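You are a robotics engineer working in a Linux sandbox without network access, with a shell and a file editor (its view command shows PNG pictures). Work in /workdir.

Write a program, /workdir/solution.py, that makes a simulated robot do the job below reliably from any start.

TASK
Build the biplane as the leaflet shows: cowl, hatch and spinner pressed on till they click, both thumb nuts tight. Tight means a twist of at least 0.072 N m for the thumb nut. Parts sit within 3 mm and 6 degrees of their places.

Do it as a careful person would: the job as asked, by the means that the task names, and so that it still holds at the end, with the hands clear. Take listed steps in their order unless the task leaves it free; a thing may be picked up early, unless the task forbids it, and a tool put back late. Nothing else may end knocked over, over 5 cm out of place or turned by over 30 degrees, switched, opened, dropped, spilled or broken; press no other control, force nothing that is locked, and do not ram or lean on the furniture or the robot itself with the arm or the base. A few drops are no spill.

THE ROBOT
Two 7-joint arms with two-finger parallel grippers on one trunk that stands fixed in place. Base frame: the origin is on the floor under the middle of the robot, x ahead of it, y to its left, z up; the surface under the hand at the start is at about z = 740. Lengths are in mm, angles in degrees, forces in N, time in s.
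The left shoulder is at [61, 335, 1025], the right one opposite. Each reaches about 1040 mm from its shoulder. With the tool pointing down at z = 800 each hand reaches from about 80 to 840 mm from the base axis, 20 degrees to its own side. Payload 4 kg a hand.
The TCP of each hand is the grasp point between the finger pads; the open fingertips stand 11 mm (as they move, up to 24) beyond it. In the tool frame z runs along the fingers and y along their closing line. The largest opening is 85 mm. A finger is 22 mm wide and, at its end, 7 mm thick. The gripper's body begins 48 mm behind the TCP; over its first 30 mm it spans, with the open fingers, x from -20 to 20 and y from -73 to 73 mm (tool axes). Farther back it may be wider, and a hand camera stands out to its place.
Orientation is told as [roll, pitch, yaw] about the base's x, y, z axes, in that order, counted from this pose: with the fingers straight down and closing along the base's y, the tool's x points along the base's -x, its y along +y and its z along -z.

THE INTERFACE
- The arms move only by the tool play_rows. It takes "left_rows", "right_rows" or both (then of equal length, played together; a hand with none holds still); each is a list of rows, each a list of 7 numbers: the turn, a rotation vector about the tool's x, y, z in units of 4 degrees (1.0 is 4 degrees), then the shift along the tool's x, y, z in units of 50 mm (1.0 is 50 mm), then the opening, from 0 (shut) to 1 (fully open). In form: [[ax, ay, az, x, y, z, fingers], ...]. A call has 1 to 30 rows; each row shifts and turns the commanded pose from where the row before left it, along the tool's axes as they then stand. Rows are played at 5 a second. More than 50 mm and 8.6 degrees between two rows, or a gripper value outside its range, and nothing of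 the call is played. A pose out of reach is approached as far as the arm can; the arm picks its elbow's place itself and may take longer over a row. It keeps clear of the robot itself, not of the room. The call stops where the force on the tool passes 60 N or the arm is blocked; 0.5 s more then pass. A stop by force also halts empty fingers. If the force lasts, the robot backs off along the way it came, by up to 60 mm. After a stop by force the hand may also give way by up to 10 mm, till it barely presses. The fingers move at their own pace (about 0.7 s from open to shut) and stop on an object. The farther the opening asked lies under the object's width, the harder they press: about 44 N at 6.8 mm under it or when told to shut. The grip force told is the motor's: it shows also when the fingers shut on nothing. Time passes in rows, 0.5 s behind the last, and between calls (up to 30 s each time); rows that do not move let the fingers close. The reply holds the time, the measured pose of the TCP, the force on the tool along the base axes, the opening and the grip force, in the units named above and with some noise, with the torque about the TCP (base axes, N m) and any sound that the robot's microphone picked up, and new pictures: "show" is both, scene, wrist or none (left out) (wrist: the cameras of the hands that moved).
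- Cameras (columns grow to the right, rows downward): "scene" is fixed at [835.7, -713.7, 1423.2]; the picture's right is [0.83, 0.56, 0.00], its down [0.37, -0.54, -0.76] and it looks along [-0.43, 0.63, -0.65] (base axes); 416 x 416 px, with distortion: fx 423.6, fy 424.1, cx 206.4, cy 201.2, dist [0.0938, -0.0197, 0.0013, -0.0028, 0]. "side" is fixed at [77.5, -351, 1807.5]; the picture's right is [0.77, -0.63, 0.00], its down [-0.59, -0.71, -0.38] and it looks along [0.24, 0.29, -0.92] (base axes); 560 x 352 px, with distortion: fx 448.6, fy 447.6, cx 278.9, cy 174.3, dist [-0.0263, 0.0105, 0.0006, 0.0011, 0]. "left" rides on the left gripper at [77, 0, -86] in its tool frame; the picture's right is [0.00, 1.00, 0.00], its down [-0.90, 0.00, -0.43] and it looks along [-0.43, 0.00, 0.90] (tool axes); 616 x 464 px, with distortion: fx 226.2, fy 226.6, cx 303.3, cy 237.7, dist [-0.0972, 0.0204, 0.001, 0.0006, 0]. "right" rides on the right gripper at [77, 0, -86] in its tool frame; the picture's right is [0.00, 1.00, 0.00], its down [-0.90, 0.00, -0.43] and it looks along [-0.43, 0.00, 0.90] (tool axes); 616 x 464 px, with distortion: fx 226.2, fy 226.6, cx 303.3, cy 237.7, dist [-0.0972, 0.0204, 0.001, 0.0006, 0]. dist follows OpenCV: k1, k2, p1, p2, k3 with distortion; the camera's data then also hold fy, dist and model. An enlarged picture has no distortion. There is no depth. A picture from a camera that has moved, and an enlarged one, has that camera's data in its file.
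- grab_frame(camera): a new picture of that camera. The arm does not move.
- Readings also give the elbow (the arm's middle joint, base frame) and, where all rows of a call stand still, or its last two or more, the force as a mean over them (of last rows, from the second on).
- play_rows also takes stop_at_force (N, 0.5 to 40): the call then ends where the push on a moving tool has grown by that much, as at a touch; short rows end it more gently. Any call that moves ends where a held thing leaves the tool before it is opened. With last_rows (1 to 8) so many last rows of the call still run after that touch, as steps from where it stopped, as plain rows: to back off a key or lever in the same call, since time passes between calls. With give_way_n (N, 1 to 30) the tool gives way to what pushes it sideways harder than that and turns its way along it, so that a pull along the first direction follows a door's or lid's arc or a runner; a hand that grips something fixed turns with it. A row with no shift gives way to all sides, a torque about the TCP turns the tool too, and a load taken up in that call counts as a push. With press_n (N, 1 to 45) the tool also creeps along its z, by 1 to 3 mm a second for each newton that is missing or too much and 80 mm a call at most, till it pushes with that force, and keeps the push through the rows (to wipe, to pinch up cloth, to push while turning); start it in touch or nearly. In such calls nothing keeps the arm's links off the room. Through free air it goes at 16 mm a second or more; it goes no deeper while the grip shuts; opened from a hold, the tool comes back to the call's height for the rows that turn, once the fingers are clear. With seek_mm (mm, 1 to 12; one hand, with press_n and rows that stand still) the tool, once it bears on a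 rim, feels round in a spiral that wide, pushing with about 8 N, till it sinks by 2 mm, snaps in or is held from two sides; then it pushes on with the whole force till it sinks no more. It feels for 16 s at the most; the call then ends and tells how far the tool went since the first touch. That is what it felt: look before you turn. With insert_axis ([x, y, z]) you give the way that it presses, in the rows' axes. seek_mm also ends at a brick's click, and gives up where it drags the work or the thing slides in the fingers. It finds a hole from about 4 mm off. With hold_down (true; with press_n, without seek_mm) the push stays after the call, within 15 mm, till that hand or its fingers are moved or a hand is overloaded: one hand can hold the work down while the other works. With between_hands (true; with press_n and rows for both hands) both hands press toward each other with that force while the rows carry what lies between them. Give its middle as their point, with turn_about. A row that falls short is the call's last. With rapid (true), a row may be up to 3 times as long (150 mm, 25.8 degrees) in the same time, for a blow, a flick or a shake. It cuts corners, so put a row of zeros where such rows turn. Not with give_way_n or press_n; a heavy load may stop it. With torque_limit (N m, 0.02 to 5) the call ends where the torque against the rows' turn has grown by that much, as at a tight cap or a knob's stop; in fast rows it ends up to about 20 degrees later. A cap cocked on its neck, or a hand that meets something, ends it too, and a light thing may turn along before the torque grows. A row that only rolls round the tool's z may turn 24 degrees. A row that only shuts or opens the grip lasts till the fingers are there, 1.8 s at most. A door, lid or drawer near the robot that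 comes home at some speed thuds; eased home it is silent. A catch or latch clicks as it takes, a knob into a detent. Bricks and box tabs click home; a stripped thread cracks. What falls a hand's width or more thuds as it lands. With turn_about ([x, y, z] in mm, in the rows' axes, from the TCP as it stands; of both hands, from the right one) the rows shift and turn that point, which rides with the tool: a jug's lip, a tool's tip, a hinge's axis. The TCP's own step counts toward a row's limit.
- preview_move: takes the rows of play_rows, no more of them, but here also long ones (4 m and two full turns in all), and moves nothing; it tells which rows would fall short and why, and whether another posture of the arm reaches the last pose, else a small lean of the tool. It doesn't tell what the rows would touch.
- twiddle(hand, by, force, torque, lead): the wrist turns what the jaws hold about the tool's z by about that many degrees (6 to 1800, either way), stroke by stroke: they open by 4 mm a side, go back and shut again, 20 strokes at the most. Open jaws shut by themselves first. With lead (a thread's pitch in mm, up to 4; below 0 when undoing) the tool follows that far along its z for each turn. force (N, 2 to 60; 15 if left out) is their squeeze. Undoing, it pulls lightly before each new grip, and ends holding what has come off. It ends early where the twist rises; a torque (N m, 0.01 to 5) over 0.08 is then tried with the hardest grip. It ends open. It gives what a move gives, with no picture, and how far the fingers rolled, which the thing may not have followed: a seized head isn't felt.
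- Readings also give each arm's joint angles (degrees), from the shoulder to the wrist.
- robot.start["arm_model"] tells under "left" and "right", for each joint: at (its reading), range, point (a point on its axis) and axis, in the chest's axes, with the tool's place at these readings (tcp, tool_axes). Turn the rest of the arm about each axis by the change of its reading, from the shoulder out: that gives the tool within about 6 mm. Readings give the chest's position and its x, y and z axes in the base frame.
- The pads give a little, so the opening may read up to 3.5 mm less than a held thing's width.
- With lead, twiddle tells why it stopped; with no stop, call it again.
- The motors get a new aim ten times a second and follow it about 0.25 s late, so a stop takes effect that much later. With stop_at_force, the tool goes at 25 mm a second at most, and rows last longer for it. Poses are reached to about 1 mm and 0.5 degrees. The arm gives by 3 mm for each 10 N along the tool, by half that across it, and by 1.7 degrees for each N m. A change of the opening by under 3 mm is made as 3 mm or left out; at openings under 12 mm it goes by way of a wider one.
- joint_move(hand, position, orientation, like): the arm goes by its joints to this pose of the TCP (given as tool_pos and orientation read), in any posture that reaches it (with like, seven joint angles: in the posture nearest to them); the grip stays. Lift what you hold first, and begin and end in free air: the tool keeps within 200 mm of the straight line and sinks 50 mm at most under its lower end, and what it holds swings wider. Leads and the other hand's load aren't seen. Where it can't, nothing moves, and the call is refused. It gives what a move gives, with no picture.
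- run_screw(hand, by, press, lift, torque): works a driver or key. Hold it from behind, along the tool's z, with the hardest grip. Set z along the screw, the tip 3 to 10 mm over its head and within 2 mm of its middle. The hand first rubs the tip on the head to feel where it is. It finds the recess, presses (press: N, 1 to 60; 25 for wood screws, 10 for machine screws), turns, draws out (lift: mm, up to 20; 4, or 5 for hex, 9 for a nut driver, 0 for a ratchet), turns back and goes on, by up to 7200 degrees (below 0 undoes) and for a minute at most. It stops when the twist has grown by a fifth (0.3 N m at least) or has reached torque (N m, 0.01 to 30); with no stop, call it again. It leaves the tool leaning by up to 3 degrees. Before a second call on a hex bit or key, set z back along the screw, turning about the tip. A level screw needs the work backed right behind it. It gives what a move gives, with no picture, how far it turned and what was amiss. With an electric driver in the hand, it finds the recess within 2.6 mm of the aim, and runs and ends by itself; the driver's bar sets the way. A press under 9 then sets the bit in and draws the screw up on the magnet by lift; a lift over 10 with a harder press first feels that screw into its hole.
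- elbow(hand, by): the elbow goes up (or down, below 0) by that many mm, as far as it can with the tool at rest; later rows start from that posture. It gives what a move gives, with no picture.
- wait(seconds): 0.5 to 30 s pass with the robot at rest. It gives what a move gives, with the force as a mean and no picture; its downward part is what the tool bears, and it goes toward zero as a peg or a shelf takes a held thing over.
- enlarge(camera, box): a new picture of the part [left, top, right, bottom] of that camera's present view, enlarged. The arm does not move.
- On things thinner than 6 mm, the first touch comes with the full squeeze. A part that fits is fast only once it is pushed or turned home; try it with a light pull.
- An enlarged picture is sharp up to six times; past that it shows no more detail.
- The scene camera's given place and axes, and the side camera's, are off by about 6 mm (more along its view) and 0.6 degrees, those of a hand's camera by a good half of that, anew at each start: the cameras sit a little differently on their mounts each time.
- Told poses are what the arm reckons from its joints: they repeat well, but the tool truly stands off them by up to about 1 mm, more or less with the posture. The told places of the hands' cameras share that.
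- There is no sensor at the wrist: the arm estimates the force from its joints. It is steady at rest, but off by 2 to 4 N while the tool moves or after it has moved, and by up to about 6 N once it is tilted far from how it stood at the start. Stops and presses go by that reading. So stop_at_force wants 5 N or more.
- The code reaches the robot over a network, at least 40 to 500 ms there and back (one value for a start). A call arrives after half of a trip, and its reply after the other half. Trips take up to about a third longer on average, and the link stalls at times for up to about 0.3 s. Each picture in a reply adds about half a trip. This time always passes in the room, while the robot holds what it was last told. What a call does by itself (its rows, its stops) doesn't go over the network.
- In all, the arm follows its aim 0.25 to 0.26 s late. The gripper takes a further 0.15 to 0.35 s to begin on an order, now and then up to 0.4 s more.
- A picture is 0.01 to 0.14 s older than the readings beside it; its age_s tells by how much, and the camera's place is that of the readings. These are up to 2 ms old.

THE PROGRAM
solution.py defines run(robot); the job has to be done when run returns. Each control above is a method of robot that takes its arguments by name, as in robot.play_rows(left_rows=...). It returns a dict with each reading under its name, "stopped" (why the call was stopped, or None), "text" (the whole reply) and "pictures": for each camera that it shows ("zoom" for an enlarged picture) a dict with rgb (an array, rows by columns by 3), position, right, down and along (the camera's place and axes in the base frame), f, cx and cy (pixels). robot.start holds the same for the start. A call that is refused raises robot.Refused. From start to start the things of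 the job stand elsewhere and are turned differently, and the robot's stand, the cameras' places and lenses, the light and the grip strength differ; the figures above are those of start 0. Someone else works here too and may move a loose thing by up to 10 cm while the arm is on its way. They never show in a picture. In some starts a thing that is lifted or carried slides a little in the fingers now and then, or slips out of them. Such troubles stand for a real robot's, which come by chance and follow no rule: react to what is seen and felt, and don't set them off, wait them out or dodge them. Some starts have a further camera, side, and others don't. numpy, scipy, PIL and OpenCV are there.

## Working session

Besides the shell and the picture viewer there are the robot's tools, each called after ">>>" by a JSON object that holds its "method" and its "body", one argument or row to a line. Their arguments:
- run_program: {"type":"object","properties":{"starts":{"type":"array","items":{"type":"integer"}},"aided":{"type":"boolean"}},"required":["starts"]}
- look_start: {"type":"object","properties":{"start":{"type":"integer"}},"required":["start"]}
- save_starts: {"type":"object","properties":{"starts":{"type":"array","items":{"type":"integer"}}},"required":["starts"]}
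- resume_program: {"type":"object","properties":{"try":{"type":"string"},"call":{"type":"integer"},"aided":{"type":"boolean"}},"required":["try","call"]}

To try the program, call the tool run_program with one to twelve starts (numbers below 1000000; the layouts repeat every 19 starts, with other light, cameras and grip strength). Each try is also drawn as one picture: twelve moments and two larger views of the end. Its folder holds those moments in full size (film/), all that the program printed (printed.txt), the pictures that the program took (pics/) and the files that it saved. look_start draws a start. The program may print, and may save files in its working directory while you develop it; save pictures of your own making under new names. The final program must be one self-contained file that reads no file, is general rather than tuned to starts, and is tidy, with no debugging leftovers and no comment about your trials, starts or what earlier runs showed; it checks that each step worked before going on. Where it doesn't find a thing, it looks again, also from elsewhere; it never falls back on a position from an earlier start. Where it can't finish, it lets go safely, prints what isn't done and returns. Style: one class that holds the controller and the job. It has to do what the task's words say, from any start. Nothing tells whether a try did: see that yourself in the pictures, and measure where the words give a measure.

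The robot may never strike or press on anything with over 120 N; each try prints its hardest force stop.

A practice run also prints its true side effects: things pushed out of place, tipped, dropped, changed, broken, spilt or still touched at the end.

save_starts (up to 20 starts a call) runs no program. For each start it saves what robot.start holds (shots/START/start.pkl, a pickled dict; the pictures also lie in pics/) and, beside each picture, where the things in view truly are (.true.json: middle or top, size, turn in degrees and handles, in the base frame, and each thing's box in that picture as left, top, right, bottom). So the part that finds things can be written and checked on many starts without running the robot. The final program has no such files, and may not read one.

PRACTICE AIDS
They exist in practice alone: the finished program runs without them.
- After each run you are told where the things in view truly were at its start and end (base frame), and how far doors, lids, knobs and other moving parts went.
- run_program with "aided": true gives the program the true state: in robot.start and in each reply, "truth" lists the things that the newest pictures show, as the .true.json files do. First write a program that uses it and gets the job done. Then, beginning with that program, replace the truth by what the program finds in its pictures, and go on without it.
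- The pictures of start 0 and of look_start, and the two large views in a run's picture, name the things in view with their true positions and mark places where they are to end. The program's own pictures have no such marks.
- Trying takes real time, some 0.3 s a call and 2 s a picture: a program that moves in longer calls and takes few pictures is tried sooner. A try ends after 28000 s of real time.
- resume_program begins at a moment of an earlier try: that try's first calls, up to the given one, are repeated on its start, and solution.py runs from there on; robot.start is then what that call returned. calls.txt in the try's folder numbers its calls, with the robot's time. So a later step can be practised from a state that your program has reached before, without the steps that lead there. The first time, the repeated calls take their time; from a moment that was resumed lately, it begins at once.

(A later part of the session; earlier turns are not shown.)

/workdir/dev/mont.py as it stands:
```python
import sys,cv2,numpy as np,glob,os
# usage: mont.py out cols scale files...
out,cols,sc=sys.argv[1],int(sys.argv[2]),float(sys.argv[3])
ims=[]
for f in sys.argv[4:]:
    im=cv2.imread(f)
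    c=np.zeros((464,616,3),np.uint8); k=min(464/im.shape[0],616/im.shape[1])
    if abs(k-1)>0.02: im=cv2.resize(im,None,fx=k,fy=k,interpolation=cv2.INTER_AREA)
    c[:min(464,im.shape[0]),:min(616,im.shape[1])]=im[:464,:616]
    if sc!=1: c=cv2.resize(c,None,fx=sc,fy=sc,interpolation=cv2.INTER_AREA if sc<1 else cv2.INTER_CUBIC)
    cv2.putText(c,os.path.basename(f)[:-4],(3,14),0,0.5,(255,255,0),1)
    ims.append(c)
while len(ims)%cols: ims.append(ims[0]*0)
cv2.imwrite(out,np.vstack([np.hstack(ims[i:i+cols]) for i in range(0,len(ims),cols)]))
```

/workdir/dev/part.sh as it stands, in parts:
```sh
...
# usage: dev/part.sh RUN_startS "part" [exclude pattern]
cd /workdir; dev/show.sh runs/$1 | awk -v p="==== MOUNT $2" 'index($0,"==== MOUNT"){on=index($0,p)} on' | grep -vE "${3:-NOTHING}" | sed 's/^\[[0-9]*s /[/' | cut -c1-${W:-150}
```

>>> {"method": "run_program", "body": {
  "starts": [188,189,190,191,192,193,194,195,196,197,198,238]
}}

```text
start 188: the program ran to its end; ended at 1407 s after 711 calls; force stops 0; side effects: none; picture: runs/045_start188/film.png
truly, at the start (base frame, mm): lower wing middle [593.0, 282.0, 768.0], turned -90.0 degrees; lower wing middle [513.0, -311.0, 768.0], turned -90.0 degrees; wing strut middle [526.0, 120.0, 799.0], turned -90.0 degrees; wing strut middle [526.0, -150.0, 799.0], turned -90.0 degrees; upper wing middle [593.0, -255.0, 768.0], turned -90.0 degrees; tailplane middle [514.0, 290.0, 766.0], turned -90.0 degrees; tail fin middle [595.0, 164.0, 781.0], turned -90.0 degrees; micro receiver middle [356.0, -105.0, 762.0], turned 58.0 degrees; two-cell battery middle [382.0, -177.0, 764.0], turned -82.0 degrees; nose motor middle [387.0, 220.0, 768.0], turned -90.0 degrees; small propeller middle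 [409.0, 320.0, 782.0], turned -90.0 degrees; thumb nut middle [315.0, -376.0, 758.0], turned -162.0 degrees; thumb nut middle [338.0, -284.0, 758.0], turned 111.0 degrees; top cowl middle [296.0, -91.0, 761.0], turned 30.0 degrees; canopy hatch middle [308.0, -200.0, 766.0], turned -127.0 degrees; spinner cone middle [369.0, -355.0, 781.0], turned -90.0 degrees
truly, at the end (base frame, mm): lower wing middle [434.0, 62.0, 779.0], turned -90.0 degrees; lower wing middle [435.0, -91.0, 779.0], turned -90.0 degrees; wing strut middle [429.0, 94.0, 822.0], turned -90.0 degrees; wing strut middle [430.0, -124.0, 822.0], turned -90.0 degrees; upper wing middle [435.0, -15.0, 868.0], turned -90.0 degrees; tailplane middle [592.0, -14.0, 814.0], turned -89.0 degrees; tail fin middle [598.0, -14.0, 834.0], turned -89.0 degrees; micro receiver middle [390.0, -15.0, 815.0], turned -90.0 degrees; two-cell battery middle [493.0, -14.0, 813.0], turned -90.0 degrees; nose motor middle [350.0, -15.0, 796.0], turned -90.0 degrees; small propeller middle [338.0, -15.0, 795.0], turned -90.0 degrees; thumb nut middle [429.0, -39.0, 878.0], turned -55.0 degrees; thumb nut middle [429.0, 9.0, 878.0], turned 78.0 degrees; top cowl middle [390.0, -15.0, 821.0], turned -89.0 degrees; canopy hatch middle [493.0, -14.0, 826.0], turned 90.0 degrees; spinner cone middle [325.0, -15.0, 795.0], turned -90.0 degrees
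/workdir/runs/045_start188
The biplane is built.

start 189: the program ran to its end; ended at 1738 s after 864 calls; force stops 0; side effects: none; picture: runs/045_start189/film.png
truly, at the start (base frame, mm): lower wing middle [593.0, 282.0, 768.0], turned -90.0 degrees; lower wing middle [513.0, -311.0, 768.0], turned -90.0 degrees; wing strut middle [526.0, 120.0, 799.0], turned -90.0 degrees; wing strut middle [526.0, -150.0, 799.0], turned -90.0 degrees; upper wing middle [593.0, -255.0, 768.0], turned -90.0 degrees; tailplane middle [514.0, 290.0, 766.0], turned -90.0 degrees; tail fin middle [595.0, 164.0, 781.0], turned -90.0 degrees; micro receiver middle [458.0, 173.0, 762.0], turned -38.0 degrees; two-cell battery middle [505.0, -198.0, 764.0], turned -18.0 degrees; nose motor middle [387.0, 220.0, 768.0], turned -90.0 degrees; small propeller middle [409.0, 320.0, 782.0], turned -90.0 degrees; thumb nut middle [288.0, -223.0, 758.0], turned 57.0 degrees; thumb nut middle [439.0, -185.0, 758.0], turned 12.0 degrees; top cowl middle [531.0, 400.0, 759.0], turned 147.0 degrees; canopy hatch middle [348.0, -172.0, 766.0], turned -112.0 degrees; spinner cone middle [369.0, -355.0, 781.0], turned -90.0 degrees
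truly, at the end (base frame, mm): lower wing middle [434.0, 62.0, 779.0], turned -90.0 degrees; lower wing middle [434.0, -91.0, 779.0], turned -90.0 degrees; wing strut middle [429.0, 94.0, 822.0], turned -90.0 degrees; wing strut middle [429.0, -123.0, 822.0], turned -90.0 degrees; upper wing middle [434.0, -14.0, 868.0], turned -90.0 degrees; tailplane middle [592.0, -14.0, 814.0], turned -91.0 degrees; tail fin middle [597.0, -14.0, 834.0], turned -90.0 degrees; micro receiver middle [390.0, -15.0, 815.0], turned -90.0 degrees; two-cell battery middle [493.0, -15.0, 813.0], turned -90.0 degrees; nose motor middle [349.0, -15.0, 796.0], turned -90.0 degrees; small propeller middle [337.0, -15.0, 795.0], turned -90.0 degrees; thumb nut middle [429.0, 10.0, 878.0], turned -5.0 degrees; thumb nut middle [429.0, -38.0, 878.0], turned -55.0 degrees; top cowl middle [390.0, -14.0, 821.0], turned 90.0 degrees; canopy hatch middle [493.0, -14.0, 826.0], turned 90.0 degrees; spinner cone middle [324.0, -15.0, 795.0], turned 90.0 degrees
/workdir/runs/045_start189
receiver: the receiver is not where it was
spinner: the spinner lies askew in the fingers
The biplane is built.

start 190: the program ran to its end; ended at 1563 s after 781 calls; force stops 0; side effects: none; picture: runs/045_start190/film.png
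truly, at the start (base frame, mm): lower wing middle [543.0, 232.0, 768.0], turned -90.0 degrees; lower wing middle [463.0, -361.0, 768.0], turned -90.0 degrees; wing strut middle [476.0, 70.0, 799.0], turned -90.0 degrees; wing strut middle [476.0, -200.0, 799.0], turned -90.0 degrees; upper wing middle [543.0, -305.0, 768.0], turned -90.0 degrees; tailplane middle [464.0, 240.0, 766.0], turned -90.0 degrees; tail fin middle [545.0, 114.0, 781.0], turned -90.0 degrees; micro receiver middle [249.0, 130.0, 762.0], turned 160.0 degrees; two-cell battery middle [358.0, -392.0, 764.0], turned -167.0 degrees; nose motor middle [337.0, 170.0, 768.0], turned -90.0 degrees; small propeller middle [359.0, 270.0, 782.0], turned -90.0 degrees; thumb nut middle [276.0, -262.0, 758.0], turned 121.0 degrees; thumb nut middle [285.0, -307.0, 758.0], turned 47.0 degrees; top cowl middle [555.0, 23.0, 761.0], turned -97.0 degrees; canopy hatch middle [378.0, -231.0, 766.0], turned -68.0 degrees; spinner cone middle [319.0, -405.0, 781.0], turned -90.0 degrees
truly, at the end (base frame, mm): lower wing middle [385.0, 11.0, 780.0], turned -90.0 degrees; lower wing middle [384.0, -142.0, 779.0], turned -90.0 degrees; wing strut middle [381.0, 44.0, 823.0], turned -90.0 degrees; wing strut middle [379.0, -174.0, 822.0], turned -90.0 degrees; upper wing middle [385.0, -65.0, 868.0], turned -90.0 degrees; tailplane middle [543.0, -67.0, 815.0], turned -91.0 degrees; tail fin middle [548.0, -67.0, 835.0], turned -91.0 degrees; micro receiver middle [341.0, -65.0, 815.0], turned 90.0 degrees; two-cell battery middle [444.0, -66.0, 813.0], turned 90.0 degrees; nose motor middle [300.0, -65.0, 796.0], turned -90.0 degrees; small propeller middle [288.0, -65.0, 795.0], turned -90.0 degrees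; thumb nut middle [380.0, -41.0, 879.0], turned 86.0 degrees; thumb nut middle [380.0, -89.0, 878.0], turned -10.0 degrees; top cowl middle [341.0, -65.0, 821.0], turned 90.0 degrees; canopy hatch middle [444.0, -66.0, 826.0], turned -91.0 degrees; spinner cone middle [275.0, -64.0, 795.0], turned -90.0 degrees
/workdir/runs/045_start190
propeller: the propeller does not sit in its place
The biplane is built.

start 191: the program crashed; ended at 1967 s after 999 calls; force stops 0; side effects: none; picture: runs/045_start191/film.png
truly, at the start (base frame, mm): lower wing middle [593.0, 282.0, 768.0], turned -90.0 degrees; lower wing middle [513.0, -311.0, 768.0], turned -90.0 degrees; wing strut middle [526.0, 120.0, 799.0], turned -90.0 degrees; wing strut middle [526.0, -150.0, 799.0], turned -90.0 degrees; upper wing middle [593.0, -255.0, 768.0], turned -90.0 degrees; tailplane middle [514.0, 290.0, 766.0], turned -90.0 degrees; tail fin middle [595.0, 164.0, 781.0], turned -90.0 degrees; micro receiver middle [367.0, 322.0, 762.0], turned -94.0 degrees; two-cell battery middle [310.0, -184.0, 764.0], turned -42.0 degrees; nose motor middle [387.0, 220.0, 768.0], turned -90.0 degrees; small propeller middle [409.0, 320.0, 782.0], turned -90.0 degrees; thumb nut middle [458.0, -301.0, 758.0], turned 127.0 degrees; thumb nut middle [408.0, -364.0, 758.0], turned 174.0 degrees; top cowl middle [347.0, -110.0, 761.0], turned 33.0 degrees; canopy hatch middle [389.0, -184.0, 766.0], turned -116.0 degrees; spinner cone middle [369.0, -355.0, 781.0], turned -90.0 degrees
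truly, at the end (base frame, mm): lower wing middle [436.0, 58.0, 782.0], turned -91.0 degrees; lower wing middle [513.0, -311.0, 768.0], turned -90.0 degrees; wing strut middle [526.0, 120.0, 799.0], turned -90.0 degrees; wing strut middle [526.0, -150.0, 799.0], turned -90.0 degrees; upper wing middle [593.0, -255.0, 768.0], turned -90.0 degrees; tailplane middle [593.0, -23.0, 815.0], turned -92.0 degrees; tail fin middle [598.0, -24.0, 835.0], turned -92.0 degrees; micro receiver middle [391.0, -18.0, 816.0], turned 88.0 degrees; two-cell battery middle [494.0, -21.0, 813.0], turned -92.0 degrees; nose motor middle [351.0, -16.0, 797.0], turned -92.0 degrees; small propeller middle [339.0, -16.0, 796.0], turned -92.0 degrees; thumb nut middle [458.0, -301.0, 758.0], turned 127.0 degrees; thumb nut middle [408.0, -364.0, 758.0], turned 174.0 degrees; top cowl middle [391.0, -18.0, 822.0], turned -92.0 degrees; canopy hatch middle [494.0, -21.0, 826.0], turned 88.0 degrees; spinner cone middle [326.0, -15.0, 796.0], turned -92.0 degrees
/workdir/runs/045_start191
battery: the battery slipped out of the fingers
propeller: the propeller slipped out of the fingers
fin: the fin slipped out of the fingers
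fin: the hands cannot meet to turn the fin over
fin: the hands cannot meet to turn the fin over
fin: the fin slipped out of the fingers
fin: the hands cannot meet to turn the fin over
fin: the hands cannot meet to turn the fin over
left wing: the left wing does not sit in its place
left wing: the left wing does not sit in its place
Traceback (most recent call last):
  File "solution.py", line 2348, in attempt
    try: return super().attempt(name)
                ~~~~~~~~~~~~~~~^^^^^^
  File "solution.py", line 2165, in attempt
    self.require(self.fast or self.is_on(name, self.poses[name]), f"the {name} does not sit in its place")
    ~~~~~~~~~~~~^^^^^^^^^^^^^^^^^^^^^^^^^^^^^^^^^^^^^^^^^^^^^^^^^^^^^^^^^^^^^^^^^^^^^^^^^^^^^^^^^^^^^^^^^^
  File "solution.py", line 677, in require
    raise RuntimeError(complaint)
RuntimeError: the left wing does not sit in its place

During handling of the above exception, another exception occurred:

Traceback (most recent call last):
  File "solution.py", line 2380, in run
    try: b.build()
         ~~~~~~~^^
  File "solution.py", line 2222, in build
    if not self.mount(name):
           ~~~~~~~~~~^^^^^^
  File "solution.py", line 2356, in mount
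    self.checkpoint('before '+name); self.log('==== MOUNT',name); r=super().mount(name)
                                                                    ~~~~~~~~~~~~~^^^^^^
  File "solution.py", line 2196, in mount
    self.attempt(name)
    ~~~~~~~~~~~~^^^^^^
  File "solution.py", line 2353, in attempt
    if self.ntrouble>self.maxtrouble: raise KeyError('too many troubles')
                                      ^^^^^^^^^^^^^^^^^^^^^^^^^^^^^^^^^^^
KeyError: 'too many troubles'

start 192: the program ran to its end; ended at 1605 s after 742 calls; force stops 0; side effects: none; picture: runs/045_start192/film.png
truly, at the start (base frame, mm): lower wing middle [593.0, 232.0, 768.0], turned -90.0 degrees; lower wing middle [513.0, -361.0, 768.0], turned -90.0 degrees; wing strut middle [526.0, 70.0, 799.0], turned -90.0 degrees; wing strut middle [526.0, -200.0, 799.0], turned -90.0 degrees; upper wing middle [593.0, -305.0, 768.0], turned -90.0 degrees; tailplane middle [514.0, 240.0, 766.0], turned -90.0 degrees; tail fin middle [595.0, 114.0, 781.0], turned -90.0 degrees; micro receiver middle [464.0, 243.0, 762.0], turned -99.0 degrees; two-cell battery middle [445.0, -238.0, 764.0], turned 111.0 degrees; nose motor middle [387.0, 170.0, 768.0], turned -90.0 degrees; small propeller middle [409.0, 270.0, 782.0], turned -90.0 degrees; thumb nut middle [500.0, -244.0, 758.0], turned 62.0 degrees; thumb nut middle [295.0, -221.0, 758.0], turned 51.0 degrees; top cowl middle [525.0, 143.0, 761.0], turned -97.0 degrees; canopy hatch middle [326.0, -342.0, 766.0], turned -170.0 degrees; spinner cone middle [369.0, -405.0, 781.0], turned -90.0 degrees
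truly, at the end (base frame, mm): lower wing middle [435.0, 13.0, 779.0], turned -90.0 degrees; lower wing middle [436.0, -140.0, 780.0], turned -90.0 degrees; wing strut middle [430.0, 45.0, 822.0], turned -90.0 degrees; wing strut middle [431.0, -173.0, 823.0], turned -90.0 degrees; upper wing middle [436.0, -64.0, 868.0], turned -90.0 degrees; tailplane middle [594.0, -63.0, 815.0], turned -90.0 degrees; tail fin middle [599.0, -63.0, 834.0], turned -90.0 degrees; micro receiver middle [392.0, -64.0, 815.0], turned 90.0 degrees; two-cell battery middle [495.0, -63.0, 813.0], turned 90.0 degrees; nose motor middle [351.0, -64.0, 796.0], turned -90.0 degrees; small propeller middle [339.0, -64.0, 795.0], turned -90.0 degrees; thumb nut middle [430.0, -88.0, 879.0], turned 26.0 degrees; thumb nut middle [430.0, -40.0, 878.0], turned 27.0 degrees; top cowl middle [391.0, -64.0, 821.0], turned 90.0 degrees; canopy hatch middle [494.0, -63.0, 826.0], turned 90.0 degrees; spinner cone middle [326.0, -64.0, 795.0], turned -90.0 degrees
/workdir/runs/045_start192
The biplane is built.

start 193: the program ran to its end; ended at 1482 s after 737 calls; force stops 0; side effects: none; picture: runs/045_start193/film.png
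truly, at the start (base frame, mm): lower wing middle [593.0, 331.0, 768.0], turned -90.0 degrees; lower wing middle [513.0, -261.0, 768.0], turned -90.0 degrees; wing strut middle [526.0, 170.0, 799.0], turned -90.0 degrees; wing strut middle [526.0, -100.0, 799.0], turned -90.0 degrees; upper wing middle [593.0, -205.0, 768.0], turned -90.0 degrees; tailplane middle [514.0, 340.0, 766.0], turned -90.0 degrees; tail fin middle [596.0, 214.0, 781.0], turned -90.0 degrees; micro receiver middle [367.0, 323.0, 762.0], turned 7.0 degrees; two-cell battery middle [466.0, -109.0, 764.0], turned -52.0 degrees; nose motor middle [387.0, 270.0, 768.0], turned -90.0 degrees; small propeller middle [409.0, 370.0, 782.0], turned -90.0 degrees; thumb nut middle [332.0, -195.0, 758.0], turned -56.0 degrees; thumb nut middle [369.0, -325.0, 758.0], turned 12.0 degrees; top cowl middle [330.0, 90.0, 761.0], turned -98.0 degrees; canopy hatch middle [393.0, -157.0, 766.0], turned -158.0 degrees; spinner cone middle [369.0, -305.0, 781.0], turned -90.0 degrees
truly, at the end (base frame, mm): lower wing middle [434.0, 113.0, 779.0], turned -90.0 degrees; lower wing middle [435.0, -40.0, 779.0], turned -90.0 degrees; wing strut middle [429.0, 145.0, 822.0], turned -90.0 degrees; wing strut middle [430.0, -73.0, 822.0], turned -90.0 degrees; upper wing middle [434.0, 36.0, 868.0], turned -90.0 degrees; tailplane middle [592.0, 36.0, 814.0], turned -90.0 degrees; tail fin middle [598.0, 36.0, 834.0], turned -90.0 degrees; micro receiver middle [390.0, 36.0, 815.0], turned -90.0 degrees; two-cell battery middle [493.0, 36.0, 813.0], turned -90.0 degrees; nose motor middle [350.0, 36.0, 796.0], turned -90.0 degrees; small propeller middle [338.0, 36.0, 795.0], turned -90.0 degrees; thumb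 nut middle [429.0, 60.0, 878.0], turned -100.0 degrees; thumb nut middle [429.0, 12.0, 878.0], turned -76.0 degrees; top cowl middle [390.0, 36.0, 821.0], turned -90.0 degrees; canopy hatch middle [493.0, 36.0, 826.0], turned 90.0 degrees; spinner cone middle [325.0, 36.0, 795.0], turned -90.0 degrees
/workdir/runs/045_start193
The biplane is built.

start 194: the program ran to its end; ended at 1967 s after 960 calls; force stops 0; side effects: none; picture: runs/045_start194/film.png
truly, at the start (base frame, mm): lower wing middle [593.0, 431.0, 768.0], turned -90.0 degrees; lower wing middle [513.0, -161.0, 768.0], turned -90.0 degrees; wing strut middle [526.0, 270.0, 799.0], turned -90.0 degrees; wing strut middle [526.0, 0.0, 799.0], turned -90.0 degrees; upper wing middle [593.0, -105.0, 768.0], turned -90.0 degrees; tailplane middle [514.0, 440.0, 766.0], turned -90.0 degrees; tail fin middle [596.0, 314.0, 781.0], turned -90.0 degrees; micro receiver middle [279.0, 226.0, 762.0], turned -15.0 degrees; two-cell battery middle [423.0, -78.0, 764.0], turned 139.0 degrees; nose motor middle [387.0, 370.0, 768.0], turned -90.0 degrees; small propeller middle [409.0, 470.0, 782.0], turned -90.0 degrees; thumb nut middle [252.0, -63.0, 746.0], turned 169.0 degrees; thumb nut middle [469.0, -48.0, 758.0], turned -7.0 degrees; top cowl middle [447.0, 533.0, 761.0], turned -117.0 degrees; canopy hatch middle [317.0, -166.0, 766.0], turned 100.0 degrees; spinner cone middle [369.0, -205.0, 781.0], turned -90.0 degrees
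truly, at the end (base frame, mm): lower wing middle [435.0, 215.0, 779.0], turned -89.0 degrees; lower wing middle [437.0, 61.0, 781.0], turned -89.0 degrees; wing strut middle [430.0, 247.0, 821.0], turned -89.0 degrees; wing strut middle [433.0, 30.0, 824.0], turned -89.0 degrees; upper wing middle [436.0, 139.0, 868.0], turned -89.0 degrees; tailplane middle [594.0, 141.0, 815.0], turned -88.0 degrees; tail fin middle [600.0, 141.0, 835.0], turned -89.0 degrees; micro receiver middle [392.0, 138.0, 816.0], turned -89.0 degrees; two-cell battery middle [495.0, 139.0, 813.0], turned 91.0 degrees; nose motor middle [351.0, 137.0, 796.0], turned -89.0 degrees; small propeller middle [339.0, 136.0, 796.0], turned -89.0 degrees; thumb nut middle [432.0, 115.0, 879.0], turned -54.0 degrees; thumb nut middle [431.0, 163.0, 879.0], turned 130.0 degrees; top cowl middle [392.0, 137.0, 822.0], turned 91.0 degrees; canopy hatch middle [495.0, 139.0, 826.0], turned 91.0 degrees; spinner cone middle [326.0, 136.0, 796.0], turned -89.0 degrees
/workdir/runs/045_start194
hatch: the hatch slipped out of the fingers
The biplane is built.

start 195: the program ran to its end; ended at 1575 s after 776 calls; force stops 0; side effects: none; picture: runs/045_start195/film.png
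truly, at the start (base frame, mm): lower wing middle [543.0, 332.0, 768.0], turned -90.0 degrees; lower wing middle [463.0, -261.0, 768.0], turned -90.0 degrees; wing strut middle [476.0, 170.0, 799.0], turned -90.0 degrees; wing strut middle [476.0, -100.0, 799.0], turned -90.0 degrees; upper wing middle [543.0, -205.0, 768.0], turned -90.0 degrees; tailplane middle [464.0, 340.0, 766.0], turned -90.0 degrees; tail fin middle [545.0, 214.0, 781.0], turned -90.0 degrees; micro receiver middle [246.0, 133.0, 762.0], turned -151.0 degrees; two-cell battery middle [348.0, -123.0, 764.0], turned -121.0 degrees; nose motor middle [337.0, 270.0, 768.0], turned -90.0 degrees; small propeller middle [359.0, 370.0, 782.0], turned -90.0 degrees; thumb nut middle [297.0, -298.0, 758.0], turned -140.0 degrees; thumb nut middle [253.0, -305.0, 758.0], turned 144.0 degrees; top cowl middle [274.0, 286.0, 761.0], turned 4.0 degrees; canopy hatch middle [248.0, -225.0, 766.0], turned -142.0 degrees; spinner cone middle [319.0, -305.0, 781.0], turned -90.0 degrees
truly, at the end (base frame, mm): lower wing middle [385.0, 112.0, 780.0], turned -90.0 degrees; lower wing middle [386.0, -41.0, 779.0], turned -89.0 degrees; wing strut middle [380.0, 144.0, 823.0], turned -90.0 degrees; wing strut middle [382.0, -74.0, 822.0], turned -90.0 degrees; upper wing middle [385.0, 35.0, 868.0], turned -90.0 degrees; tailplane middle [544.0, 34.0, 815.0], turned -91.0 degrees; tail fin middle [549.0, 34.0, 835.0], turned -90.0 degrees; micro receiver middle [342.0, 35.0, 815.0], turned 90.0 degrees; two-cell battery middle [445.0, 35.0, 813.0], turned 90.0 degrees; nose motor middle [301.0, 36.0, 796.0], turned -90.0 degrees; small propeller middle [289.0, 36.0, 795.0], turned -90.0 degrees; thumb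 nut middle [380.0, 11.0, 878.0], turned 173.0 degrees; thumb nut middle [381.0, 59.0, 879.0], turned 36.0 degrees; top cowl middle [341.0, 35.0, 821.0], turned -90.0 degrees; canopy hatch middle [444.0, 35.0, 826.0], turned 90.0 degrees; spinner cone middle [276.0, 36.0, 795.0], turned -91.0 degrees
/workdir/runs/045_start195
The biplane is built.

start 196: the program ran to its end; ended at 2067 s after 924 calls; force stops 0; side effects: none; picture: runs/045_start196/film.png
truly, at the start (base frame, mm): lower wing middle [643.0, 332.0, 768.0], turned -90.0 degrees; lower wing middle [563.0, -261.0, 768.0], turned -90.0 degrees; wing strut middle [576.0, 170.0, 799.0], turned -90.0 degrees; wing strut middle [576.0, -100.0, 799.0], turned -90.0 degrees; upper wing middle [643.0, -205.0, 768.0], turned -90.0 degrees; tailplane middle [564.0, 340.0, 766.0], turned -90.0 degrees; tail fin middle [645.0, 214.0, 781.0], turned -90.0 degrees; micro receiver middle [484.0, 351.0, 762.0], turned -180.0 degrees; two-cell battery middle [495.0, -244.0, 764.0], turned 165.0 degrees; nose motor middle [437.0, 270.0, 768.0], turned -90.0 degrees; small propeller middle [459.0, 370.0, 782.0], turned -90.0 degrees; thumb nut middle [531.0, -132.0, 758.0], turned 178.0 degrees; thumb nut middle [577.0, -146.0, 758.0], turned 142.0 degrees; top cowl middle [338.0, -45.0, 761.0], turned 53.0 degrees; canopy hatch middle [366.0, -197.0, 766.0], turned -116.0 degrees; spinner cone middle [419.0, -305.0, 781.0], turned -90.0 degrees
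truly, at the end (base frame, mm): lower wing middle [483.0, 114.0, 779.0], turned -89.0 degrees; lower wing middle [485.0, -39.0, 779.0], turned -89.0 degrees; wing strut middle [478.0, 146.0, 822.0], turned -89.0 degrees; wing strut middle [480.0, -71.0, 822.0], turned -89.0 degrees; upper wing middle [484.0, 38.0, 868.0], turned -89.0 degrees; tailplane middle [642.0, 39.0, 814.0], turned -89.0 degrees; tail fin middle [647.0, 39.0, 834.0], turned -89.0 degrees; micro receiver middle [440.0, 37.0, 815.0], turned 90.0 degrees; two-cell battery middle [543.0, 38.0, 813.0], turned 91.0 degrees; nose motor middle [400.0, 37.0, 796.0], turned -89.0 degrees; small propeller middle [388.0, 37.0, 795.0], turned -90.0 degrees; thumb nut middle [479.0, 61.0, 878.0], turned -82.0 degrees; thumb nut middle [479.0, 13.0, 878.0], turned -109.0 degrees; top cowl middle [440.0, 37.0, 821.0], turned -89.0 degrees; canopy hatch middle [543.0, 38.0, 826.0], turned 90.0 degrees; spinner cone middle [375.0, 37.0, 795.0], turned -89.0 degrees
/workdir/runs/045_start196
tailplane: the tailplane slipped out of the fingers
left nut: the left nut is unclear in the fingers
left nut: the left nut is unclear in the fingers
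The biplane is built.

start 197: the program ran to its end; ended at 1592 s after 779 calls; force stops 0; side effects: none; picture: runs/045_start197/film.png
truly, at the start (base frame, mm): lower wing middle [593.0, 382.0, 768.0], turned -90.0 degrees; lower wing middle [513.0, -211.0, 768.0], turned -90.0 degrees; wing strut middle [526.0, 220.0, 799.0], turned -90.0 degrees; wing strut middle [526.0, -50.0, 799.0], turned -90.0 degrees; upper wing middle [593.0, -155.0, 768.0], turned -90.0 degrees; tailplane middle [514.0, 390.0, 766.0], turned -90.0 degrees; tail fin middle [595.0, 264.0, 781.0], turned -90.0 degrees; micro receiver middle [325.0, 185.0, 762.0], turned -71.0 degrees; two-cell battery middle [302.0, -80.0, 764.0], turned -29.0 degrees; nose motor middle [387.0, 320.0, 768.0], turned -90.0 degrees; small propeller middle [409.0, 420.0, 782.0], turned -90.0 degrees; thumb nut middle [299.0, -235.0, 758.0], turned -162.0 degrees; thumb nut middle [676.0, -175.0, 746.0], turned -81.0 degrees; top cowl middle [436.0, 500.0, 760.0], turned -30.0 degrees; canopy hatch middle [319.0, -184.0, 766.0], turned -97.0 degrees; spinner cone middle [369.0, -255.0, 781.0], turned -90.0 degrees
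truly, at the end (base frame, mm): lower wing middle [434.0, 163.0, 779.0], turned -90.0 degrees; lower wing middle [434.0, 10.0, 779.0], turned -90.0 degrees; wing strut middle [429.0, 195.0, 822.0], turned -89.0 degrees; wing strut middle [430.0, -22.0, 822.0], turned -89.0 degrees; upper wing middle [434.0, 86.0, 868.0], turned -89.0 degrees; tailplane middle [592.0, 87.0, 814.0], turned -90.0 degrees; tail fin middle [597.0, 87.0, 834.0], turned -90.0 degrees; micro receiver middle [390.0, 86.0, 815.0], turned -90.0 degrees; two-cell battery middle [493.0, 87.0, 813.0], turned -90.0 degrees; nose motor middle [349.0, 87.0, 796.0], turned -90.0 degrees; small propeller middle [337.0, 87.0, 795.0], turned -90.0 degrees; thumb nut middle [429.0, 111.0, 878.0], turned 171.0 degrees; thumb nut middle [429.0, 63.0, 878.0], turned 88.0 degrees; top cowl middle [390.0, 87.0, 821.0], turned 90.0 degrees; canopy hatch middle [493.0, 87.0, 826.0], turned 90.0 degrees; spinner cone middle [324.0, 87.0, 795.0], turned -90.0 degrees
/workdir/runs/045_start197
The biplane is built.

start 198: the program ran to its end; ended at 1622 s after 810 calls; force stops 0; side effects: none; picture: runs/045_start198/film.png
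truly, at the start (base frame, mm): lower wing middle [643.0, 332.0, 768.0], turned -90.0 degrees; lower wing middle [563.0, -261.0, 768.0], turned -90.0 degrees; wing strut middle [576.0, 170.0, 799.0], turned -90.0 degrees; wing strut middle [576.0, -100.0, 799.0], turned -90.0 degrees; upper wing middle [643.0, -205.0, 768.0], turned -90.0 degrees; tailplane middle [564.0, 340.0, 766.0], turned -90.0 degrees; tail fin middle [645.0, 214.0, 781.0], turned -90.0 degrees; micro receiver middle [331.0, 244.0, 762.0], turned 57.0 degrees; two-cell battery middle [378.0, -260.0, 764.0], turned 170.0 degrees; nose motor middle [437.0, 270.0, 768.0], turned -90.0 degrees; small propeller middle [459.0, 370.0, 782.0], turned -90.0 degrees; thumb nut middle [369.0, -129.0, 758.0], turned -152.0 degrees; thumb nut middle [510.0, -143.0, 758.0], turned -171.0 degrees; top cowl middle [370.0, 189.0, 761.0], turned -66.0 degrees; canopy hatch middle [450.0, -110.0, 766.0], turned -63.0 degrees; spinner cone middle [419.0, -305.0, 781.0], turned -90.0 degrees
truly, at the end (base frame, mm): lower wing middle [483.0, 113.0, 779.0], turned -89.0 degrees; lower wing middle [484.0, -41.0, 777.0], turned -90.0 degrees; wing strut middle [477.0, 146.0, 822.0], turned -89.0 degrees; wing strut middle [479.0, -77.0, 818.0], turned -90.0 degrees; upper wing middle [483.0, 37.0, 868.0], turned -89.0 degrees; tailplane middle [642.0, 36.0, 814.0], turned -90.0 degrees; tail fin middle [647.0, 37.0, 834.0], turned -90.0 degrees; micro receiver middle [440.0, 37.0, 815.0], turned -90.0 degrees; two-cell battery middle [543.0, 37.0, 813.0], turned 90.0 degrees; nose motor middle [399.0, 37.0, 796.0], turned -90.0 degrees; small propeller middle [387.0, 37.0, 795.0], turned -90.0 degrees; thumb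 nut middle [479.0, 61.0, 878.0], turned 131.0 degrees; thumb nut middle [479.0, 13.0, 878.0], turned 123.0 degrees; top cowl middle [440.0, 37.0, 821.0], turned -90.0 degrees; canopy hatch middle [543.0, 37.0, 826.0], turned -90.0 degrees; spinner cone middle [374.0, 37.0, 795.0], turned -90.0 degrees
/workdir/runs/045_start198
left wing: the right nut slipped out of the fingers
left nut: the left nut is not where it was
The biplane is built.

start 238: the program ran to its end; ended at 1765 s after 898 calls; force stops 0; side effects: none; picture: runs/045_start238/film.png
truly, at the start (base frame, mm): lower wing middle [743.0, 331.0, 768.0], turned -90.0 degrees; lower wing middle [663.0, -261.0, 768.0], turned -90.0 degrees; wing strut middle [676.0, 170.0, 799.0], turned -90.0 degrees; wing strut middle [676.0, -100.0, 799.0], turned -90.0 degrees; upper wing middle [743.0, -205.0, 768.0], turned -90.0 degrees; tailplane middle [664.0, 340.0, 766.0], turned -90.0 degrees; tail fin middle [746.0, 214.0, 781.0], turned -90.0 degrees; micro receiver middle [453.0, 335.0, 762.0], turned -71.0 degrees; two-cell battery middle [544.0, -219.0, 764.0], turned 99.0 degrees; nose motor middle [537.0, 270.0, 768.0], turned -90.0 degrees; small propeller middle [559.0, 370.0, 782.0], turned -90.0 degrees; thumb nut middle [490.0, -198.0, 758.0], turned -64.0 degrees; thumb nut middle [453.0, -116.0, 758.0], turned -145.0 degrees; top cowl middle [439.0, -34.0, 761.0], turned -14.0 degrees; canopy hatch middle [436.0, -276.0, 766.0], turned -14.0 degrees; spinner cone middle [519.0, -305.0, 781.0], turned -90.0 degrees
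truly, at the end (base frame, mm): lower wing middle [584.0, 114.0, 779.0], turned -90.0 degrees; lower wing middle [585.0, -39.0, 779.0], turned -90.0 degrees; wing strut middle [579.0, 146.0, 822.0], turned -90.0 degrees; wing strut middle [580.0, -71.0, 822.0], turned -90.0 degrees; upper wing middle [585.0, 38.0, 868.0], turned -90.0 degrees; tailplane middle [743.0, 38.0, 814.0], turned -90.0 degrees; tail fin middle [748.0, 38.0, 834.0], turned -90.0 degrees; micro receiver middle [541.0, 37.0, 815.0], turned -90.0 degrees; two-cell battery middle [644.0, 37.0, 813.0], turned 90.0 degrees; nose motor middle [500.0, 37.0, 796.0], turned -90.0 degrees; small propeller middle [488.0, 37.0, 795.0], turned -90.0 degrees; thumb nut middle [580.0, 13.0, 878.0], turned 43.0 degrees; thumb nut middle [580.0, 61.0, 878.0], turned 180.0 degrees; top cowl middle [541.0, 37.0, 821.0], turned -90.0 degrees; canopy hatch middle [644.0, 37.0, 826.0], turned -90.0 degrees; spinner cone middle [475.0, 37.0, 795.0], turned 90.0 degrees
/workdir/runs/045_start238
motor: the motor slipped out of the fingers
spinner: the spinner slipped out of the fingers
spinner: the motor is not to be seen in its place
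The biplane is built.
```

```bash
cd /workdir
sed -n '/MOUNT right wing/,/MOUNT left nut/p' runs/045_start198/log.txt | grep -v "fit[0-9]* fuselage\|CHECK\|fingers\|watch\|PLAN\|carry" | sed 's/^\[[0-9]*s /[/; s/\.0\b//g; s/, /,/g; s/-0\b/0/g' | cut -c1-130
```

```text
[c509] ==== MOUNT right wing
[c516] fit147 right wing 0.98 doubt 0.08 d [0,0.2,0.4,0.1,0,0]
[c527] fit151 right wing 0.95 doubt 0.06 d [0.1,0,0.2,0.1,0.4,0.2]
[c527] fit152 right wing 0.92 doubt 0.43 d [0.1,0.1,0.1,0,0,0]
[c528] feed clearance 4.77
[c535] push stopped left [0.2,4.6,0.4] dF [-2,0,2] w 58
[c536] RELEASE right wing rel seat [0.2,4.3,0,0.2,0.2,0.1]
[c541] fit156 right wing 1.00 doubt 0.06 d [0.4,0.8,-1.6,1.5,0.6,0.6]
[c541] ==== DONE right wing True rel seat [0.3,0.5,0.4,1.2,0.5,0.6]
[c541] ==== MOUNT left strut
[c549] fit157 left strut 0.90 doubt 0.23 d [-1,0.1,0,0,0.1,0.1]
[c560] fit158 left wing 1.00 doubt 0.10 d [0.5,0.3,0.1,0.2,0.1,0.2]
[c560] fit159 left wing 1.00 doubt 0.69 d [0.5,-1,0.5,0.2,0,0.1]
[c560] fit160 left wing 1.00 doubt 0.65 d [0.1,0.7,0.5,0.2,0,0]
[c560] fit161 left strut 0.90 doubt 0.10 d [0,0.1,-1,0.1,0.4,0.1]
[c561] feed clearance 9
[c567] push free left [0.2,0.1,0] dF [1,0,-1] w 4
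[c569] fit162 left wing 1.00 doubt 0.21 d [0,0.6,0.2,-1.1,0.4,0.1]
[c569] RELEASE left strut rel seat [0.6,0.5,0.3,-1,0,0.1]
[c574] fit163 left wing 0.99 doubt 0.12 d [0.6,0.3,0.2,0,0.2,0.4]
[c574] fit164 left wing 1.00 doubt 0.76 d [0.5,-1.2,0.5,0.1,0.1,0.2]
[c574] fit165 left wing 1.00 doubt 0.70 d [0.1,-1.1,0.6,0.1,0.1,0.2]
[c574] fit166 left strut 0.93 doubt 0.06 d [0.2,0.4,0.7,0.8,0.2,0.7]
[c574] ==== DONE left strut True rel seat [0.5,0.5,0.9,-1.9,0.1,0.1]
[c574] ==== MOUNT right strut
[c583] fit167 right strut 0.93 doubt 0.21 d [0.2,0,0,0,0,0]
[c594] fit168 right wing 1.00 doubt 0.09 d [0.8,0.5,0.2,0.1,0,0.1]
[c594] fit169 right wing 0.98 doubt 0.83 d [1.6,0.1,0.1,0.1,0,0]
[c594] fit170 right wing 0.97 doubt 0.77 d [0.8,0.5,0.3,0.1,0.1,0]
[c594] fit171 right strut 0.85 doubt 0.19 d [1,0,0.2,0,0.1,0]
[c595] feed clearance 9
[c601] push free left [0.2,0.2,0] dF [0,-2,1] w 4
[c603] fit172 right wing 1.00 doubt 0.19 d [0.1,0.1,0.1,0.1,0.1,0.1]
[c603] RELEASE right strut rel seat [-1,0.6,0.3,1.3,0.6,0.9]
[c608] fit173 right wing 1.00 doubt 0.11 d [0.3,0.1,0,0.1,0,0]
[c608] fit174 right wing 0.96 doubt 0.86 d [1,0.9,0.3,0,0.1,0.1]
[c608] fit175 right wing 0.95 doubt 0.79 d [0.7,0.7,0.4,0,0.1,0.1]
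[c608] fit176 right strut 0.86 doubt 0.06 d [0.6,0.3,0.7,0.1,0.5,0.2]
[c608] ==== DONE right strut True rel seat [0.4,0.4,0.6,1.1,0.1,0.7]
[c608] ==== MOUNT upper wing
[c616] fit177 upper wing 1.00 doubt 0.11 d [0.1,0.2,0.6,0,0,0.1]
[c627] fit181 upper wing 0.95 doubt 0.10 d [0.2,0.1,0.3,0,0.2,0]
[c628] feed clearance 9
[c634] push free left [0.1,0,1.1] dF [0,1,1] w 57.5
[c637] !! PATH right -1.04 3 load of 7
[c640] RELEASE upper wing rel seat [0.5,0.4,1.3,0.2,0.1,0.3]
[c645] fit185 upper wing 0.93 doubt 0.10 d [0.6,0.6,0.8,0.2,0.2,0.2]
[c645] ==== DONE upper wing True rel seat [0.7,0.9,0.8,0.1,0.2,0.2]
[c645] ==== MOUNT left nut
```

View /workdir/runs/045_start198/film.png

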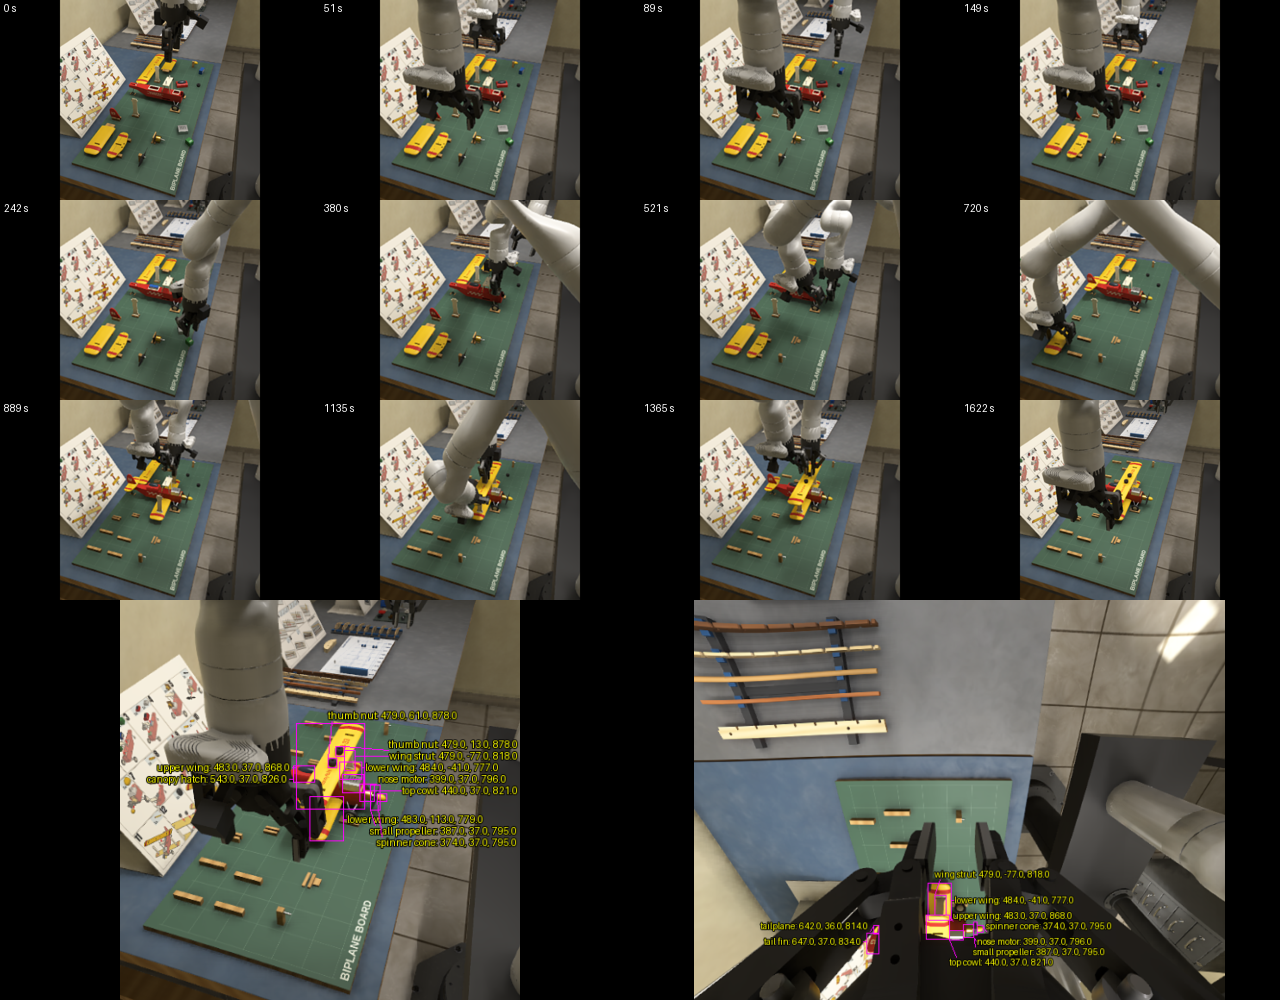

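```bash
cd /workdir; sed -n '/MOUNT left nut/,$p' runs/045_start198/log.txt | grep -v "CHECK\|watch\|carry\|twiddle" | sed 's/^\[[0-9]*s /[/; s/\.0\b//g; s/, /,/g; s/-0\b/0/g' | cut -c1-130 | grep "upper\|TROUB\|====\|!!" | head -30; python3 dev/mont.py tmp/m.png 2 0.8 runs/045_start198/f185_*.jpg
```

```text
[c645] ==== MOUNT left nut
[c653] !! TROUBLE left nut RuntimeError('the left nut is not where it was')
[c719] fit198 upper wing 1.00 doubt 0.15 d [0.5,0,0.4,0.1,0,0]
[c719] fit199 upper wing 0.98 doubt 0.30 d [0.5,0,0.4,0.2,0,0.1]
[c719] fit200 upper wing 0.98 doubt 0.29 d [0,0.1,0.1,0.3,0,0.1]
[c732] fit212 upper wing 0.95 doubt 0.64 d [0.7,0.6,0.2,0,0,0.2]
[c737] !! PATH right -4.17 5 hand of 6
[c741] !! PATH right -4.17 4 hand of 5
[c745] !! PATH right -4.17 4 hand of 5
[c747] !! PATH right -3.98 3 hand of 4
[c754] fit213 upper wing 1.00 doubt 0.15 d [0.9,0.9,0,0.3,0.1,0.4]
[c754] ==== DONE left nut True rel seat [0.1,0.4,0.2,0.3,0.8,0.3]
[c754] ==== MOUNT right nut
[c772] fit216 upper wing 1.00 doubt 0.10 d [0.1,0.2,0,0,0,0.1]
[c772] fit217 upper wing 0.99 doubt 0.26 d [0.1,0.4,0.1,0.2,0,0]
[c772] fit218 upper wing 0.99 doubt 0.25 d [0,0.2,0,0.2,0,0.1]
[c784] fit230 upper wing 0.94 doubt 0.60 d [-1.2,0.6,0.1,0.1,0,0.2]
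[c804] fit231 upper wing 1.00 doubt 0.24 d [0.8,0.7,0.3,0.4,0,0]
[c804] ==== DONE right nut True rel seat [0.1,0,0.1,0.2,0.6,0.2]
```

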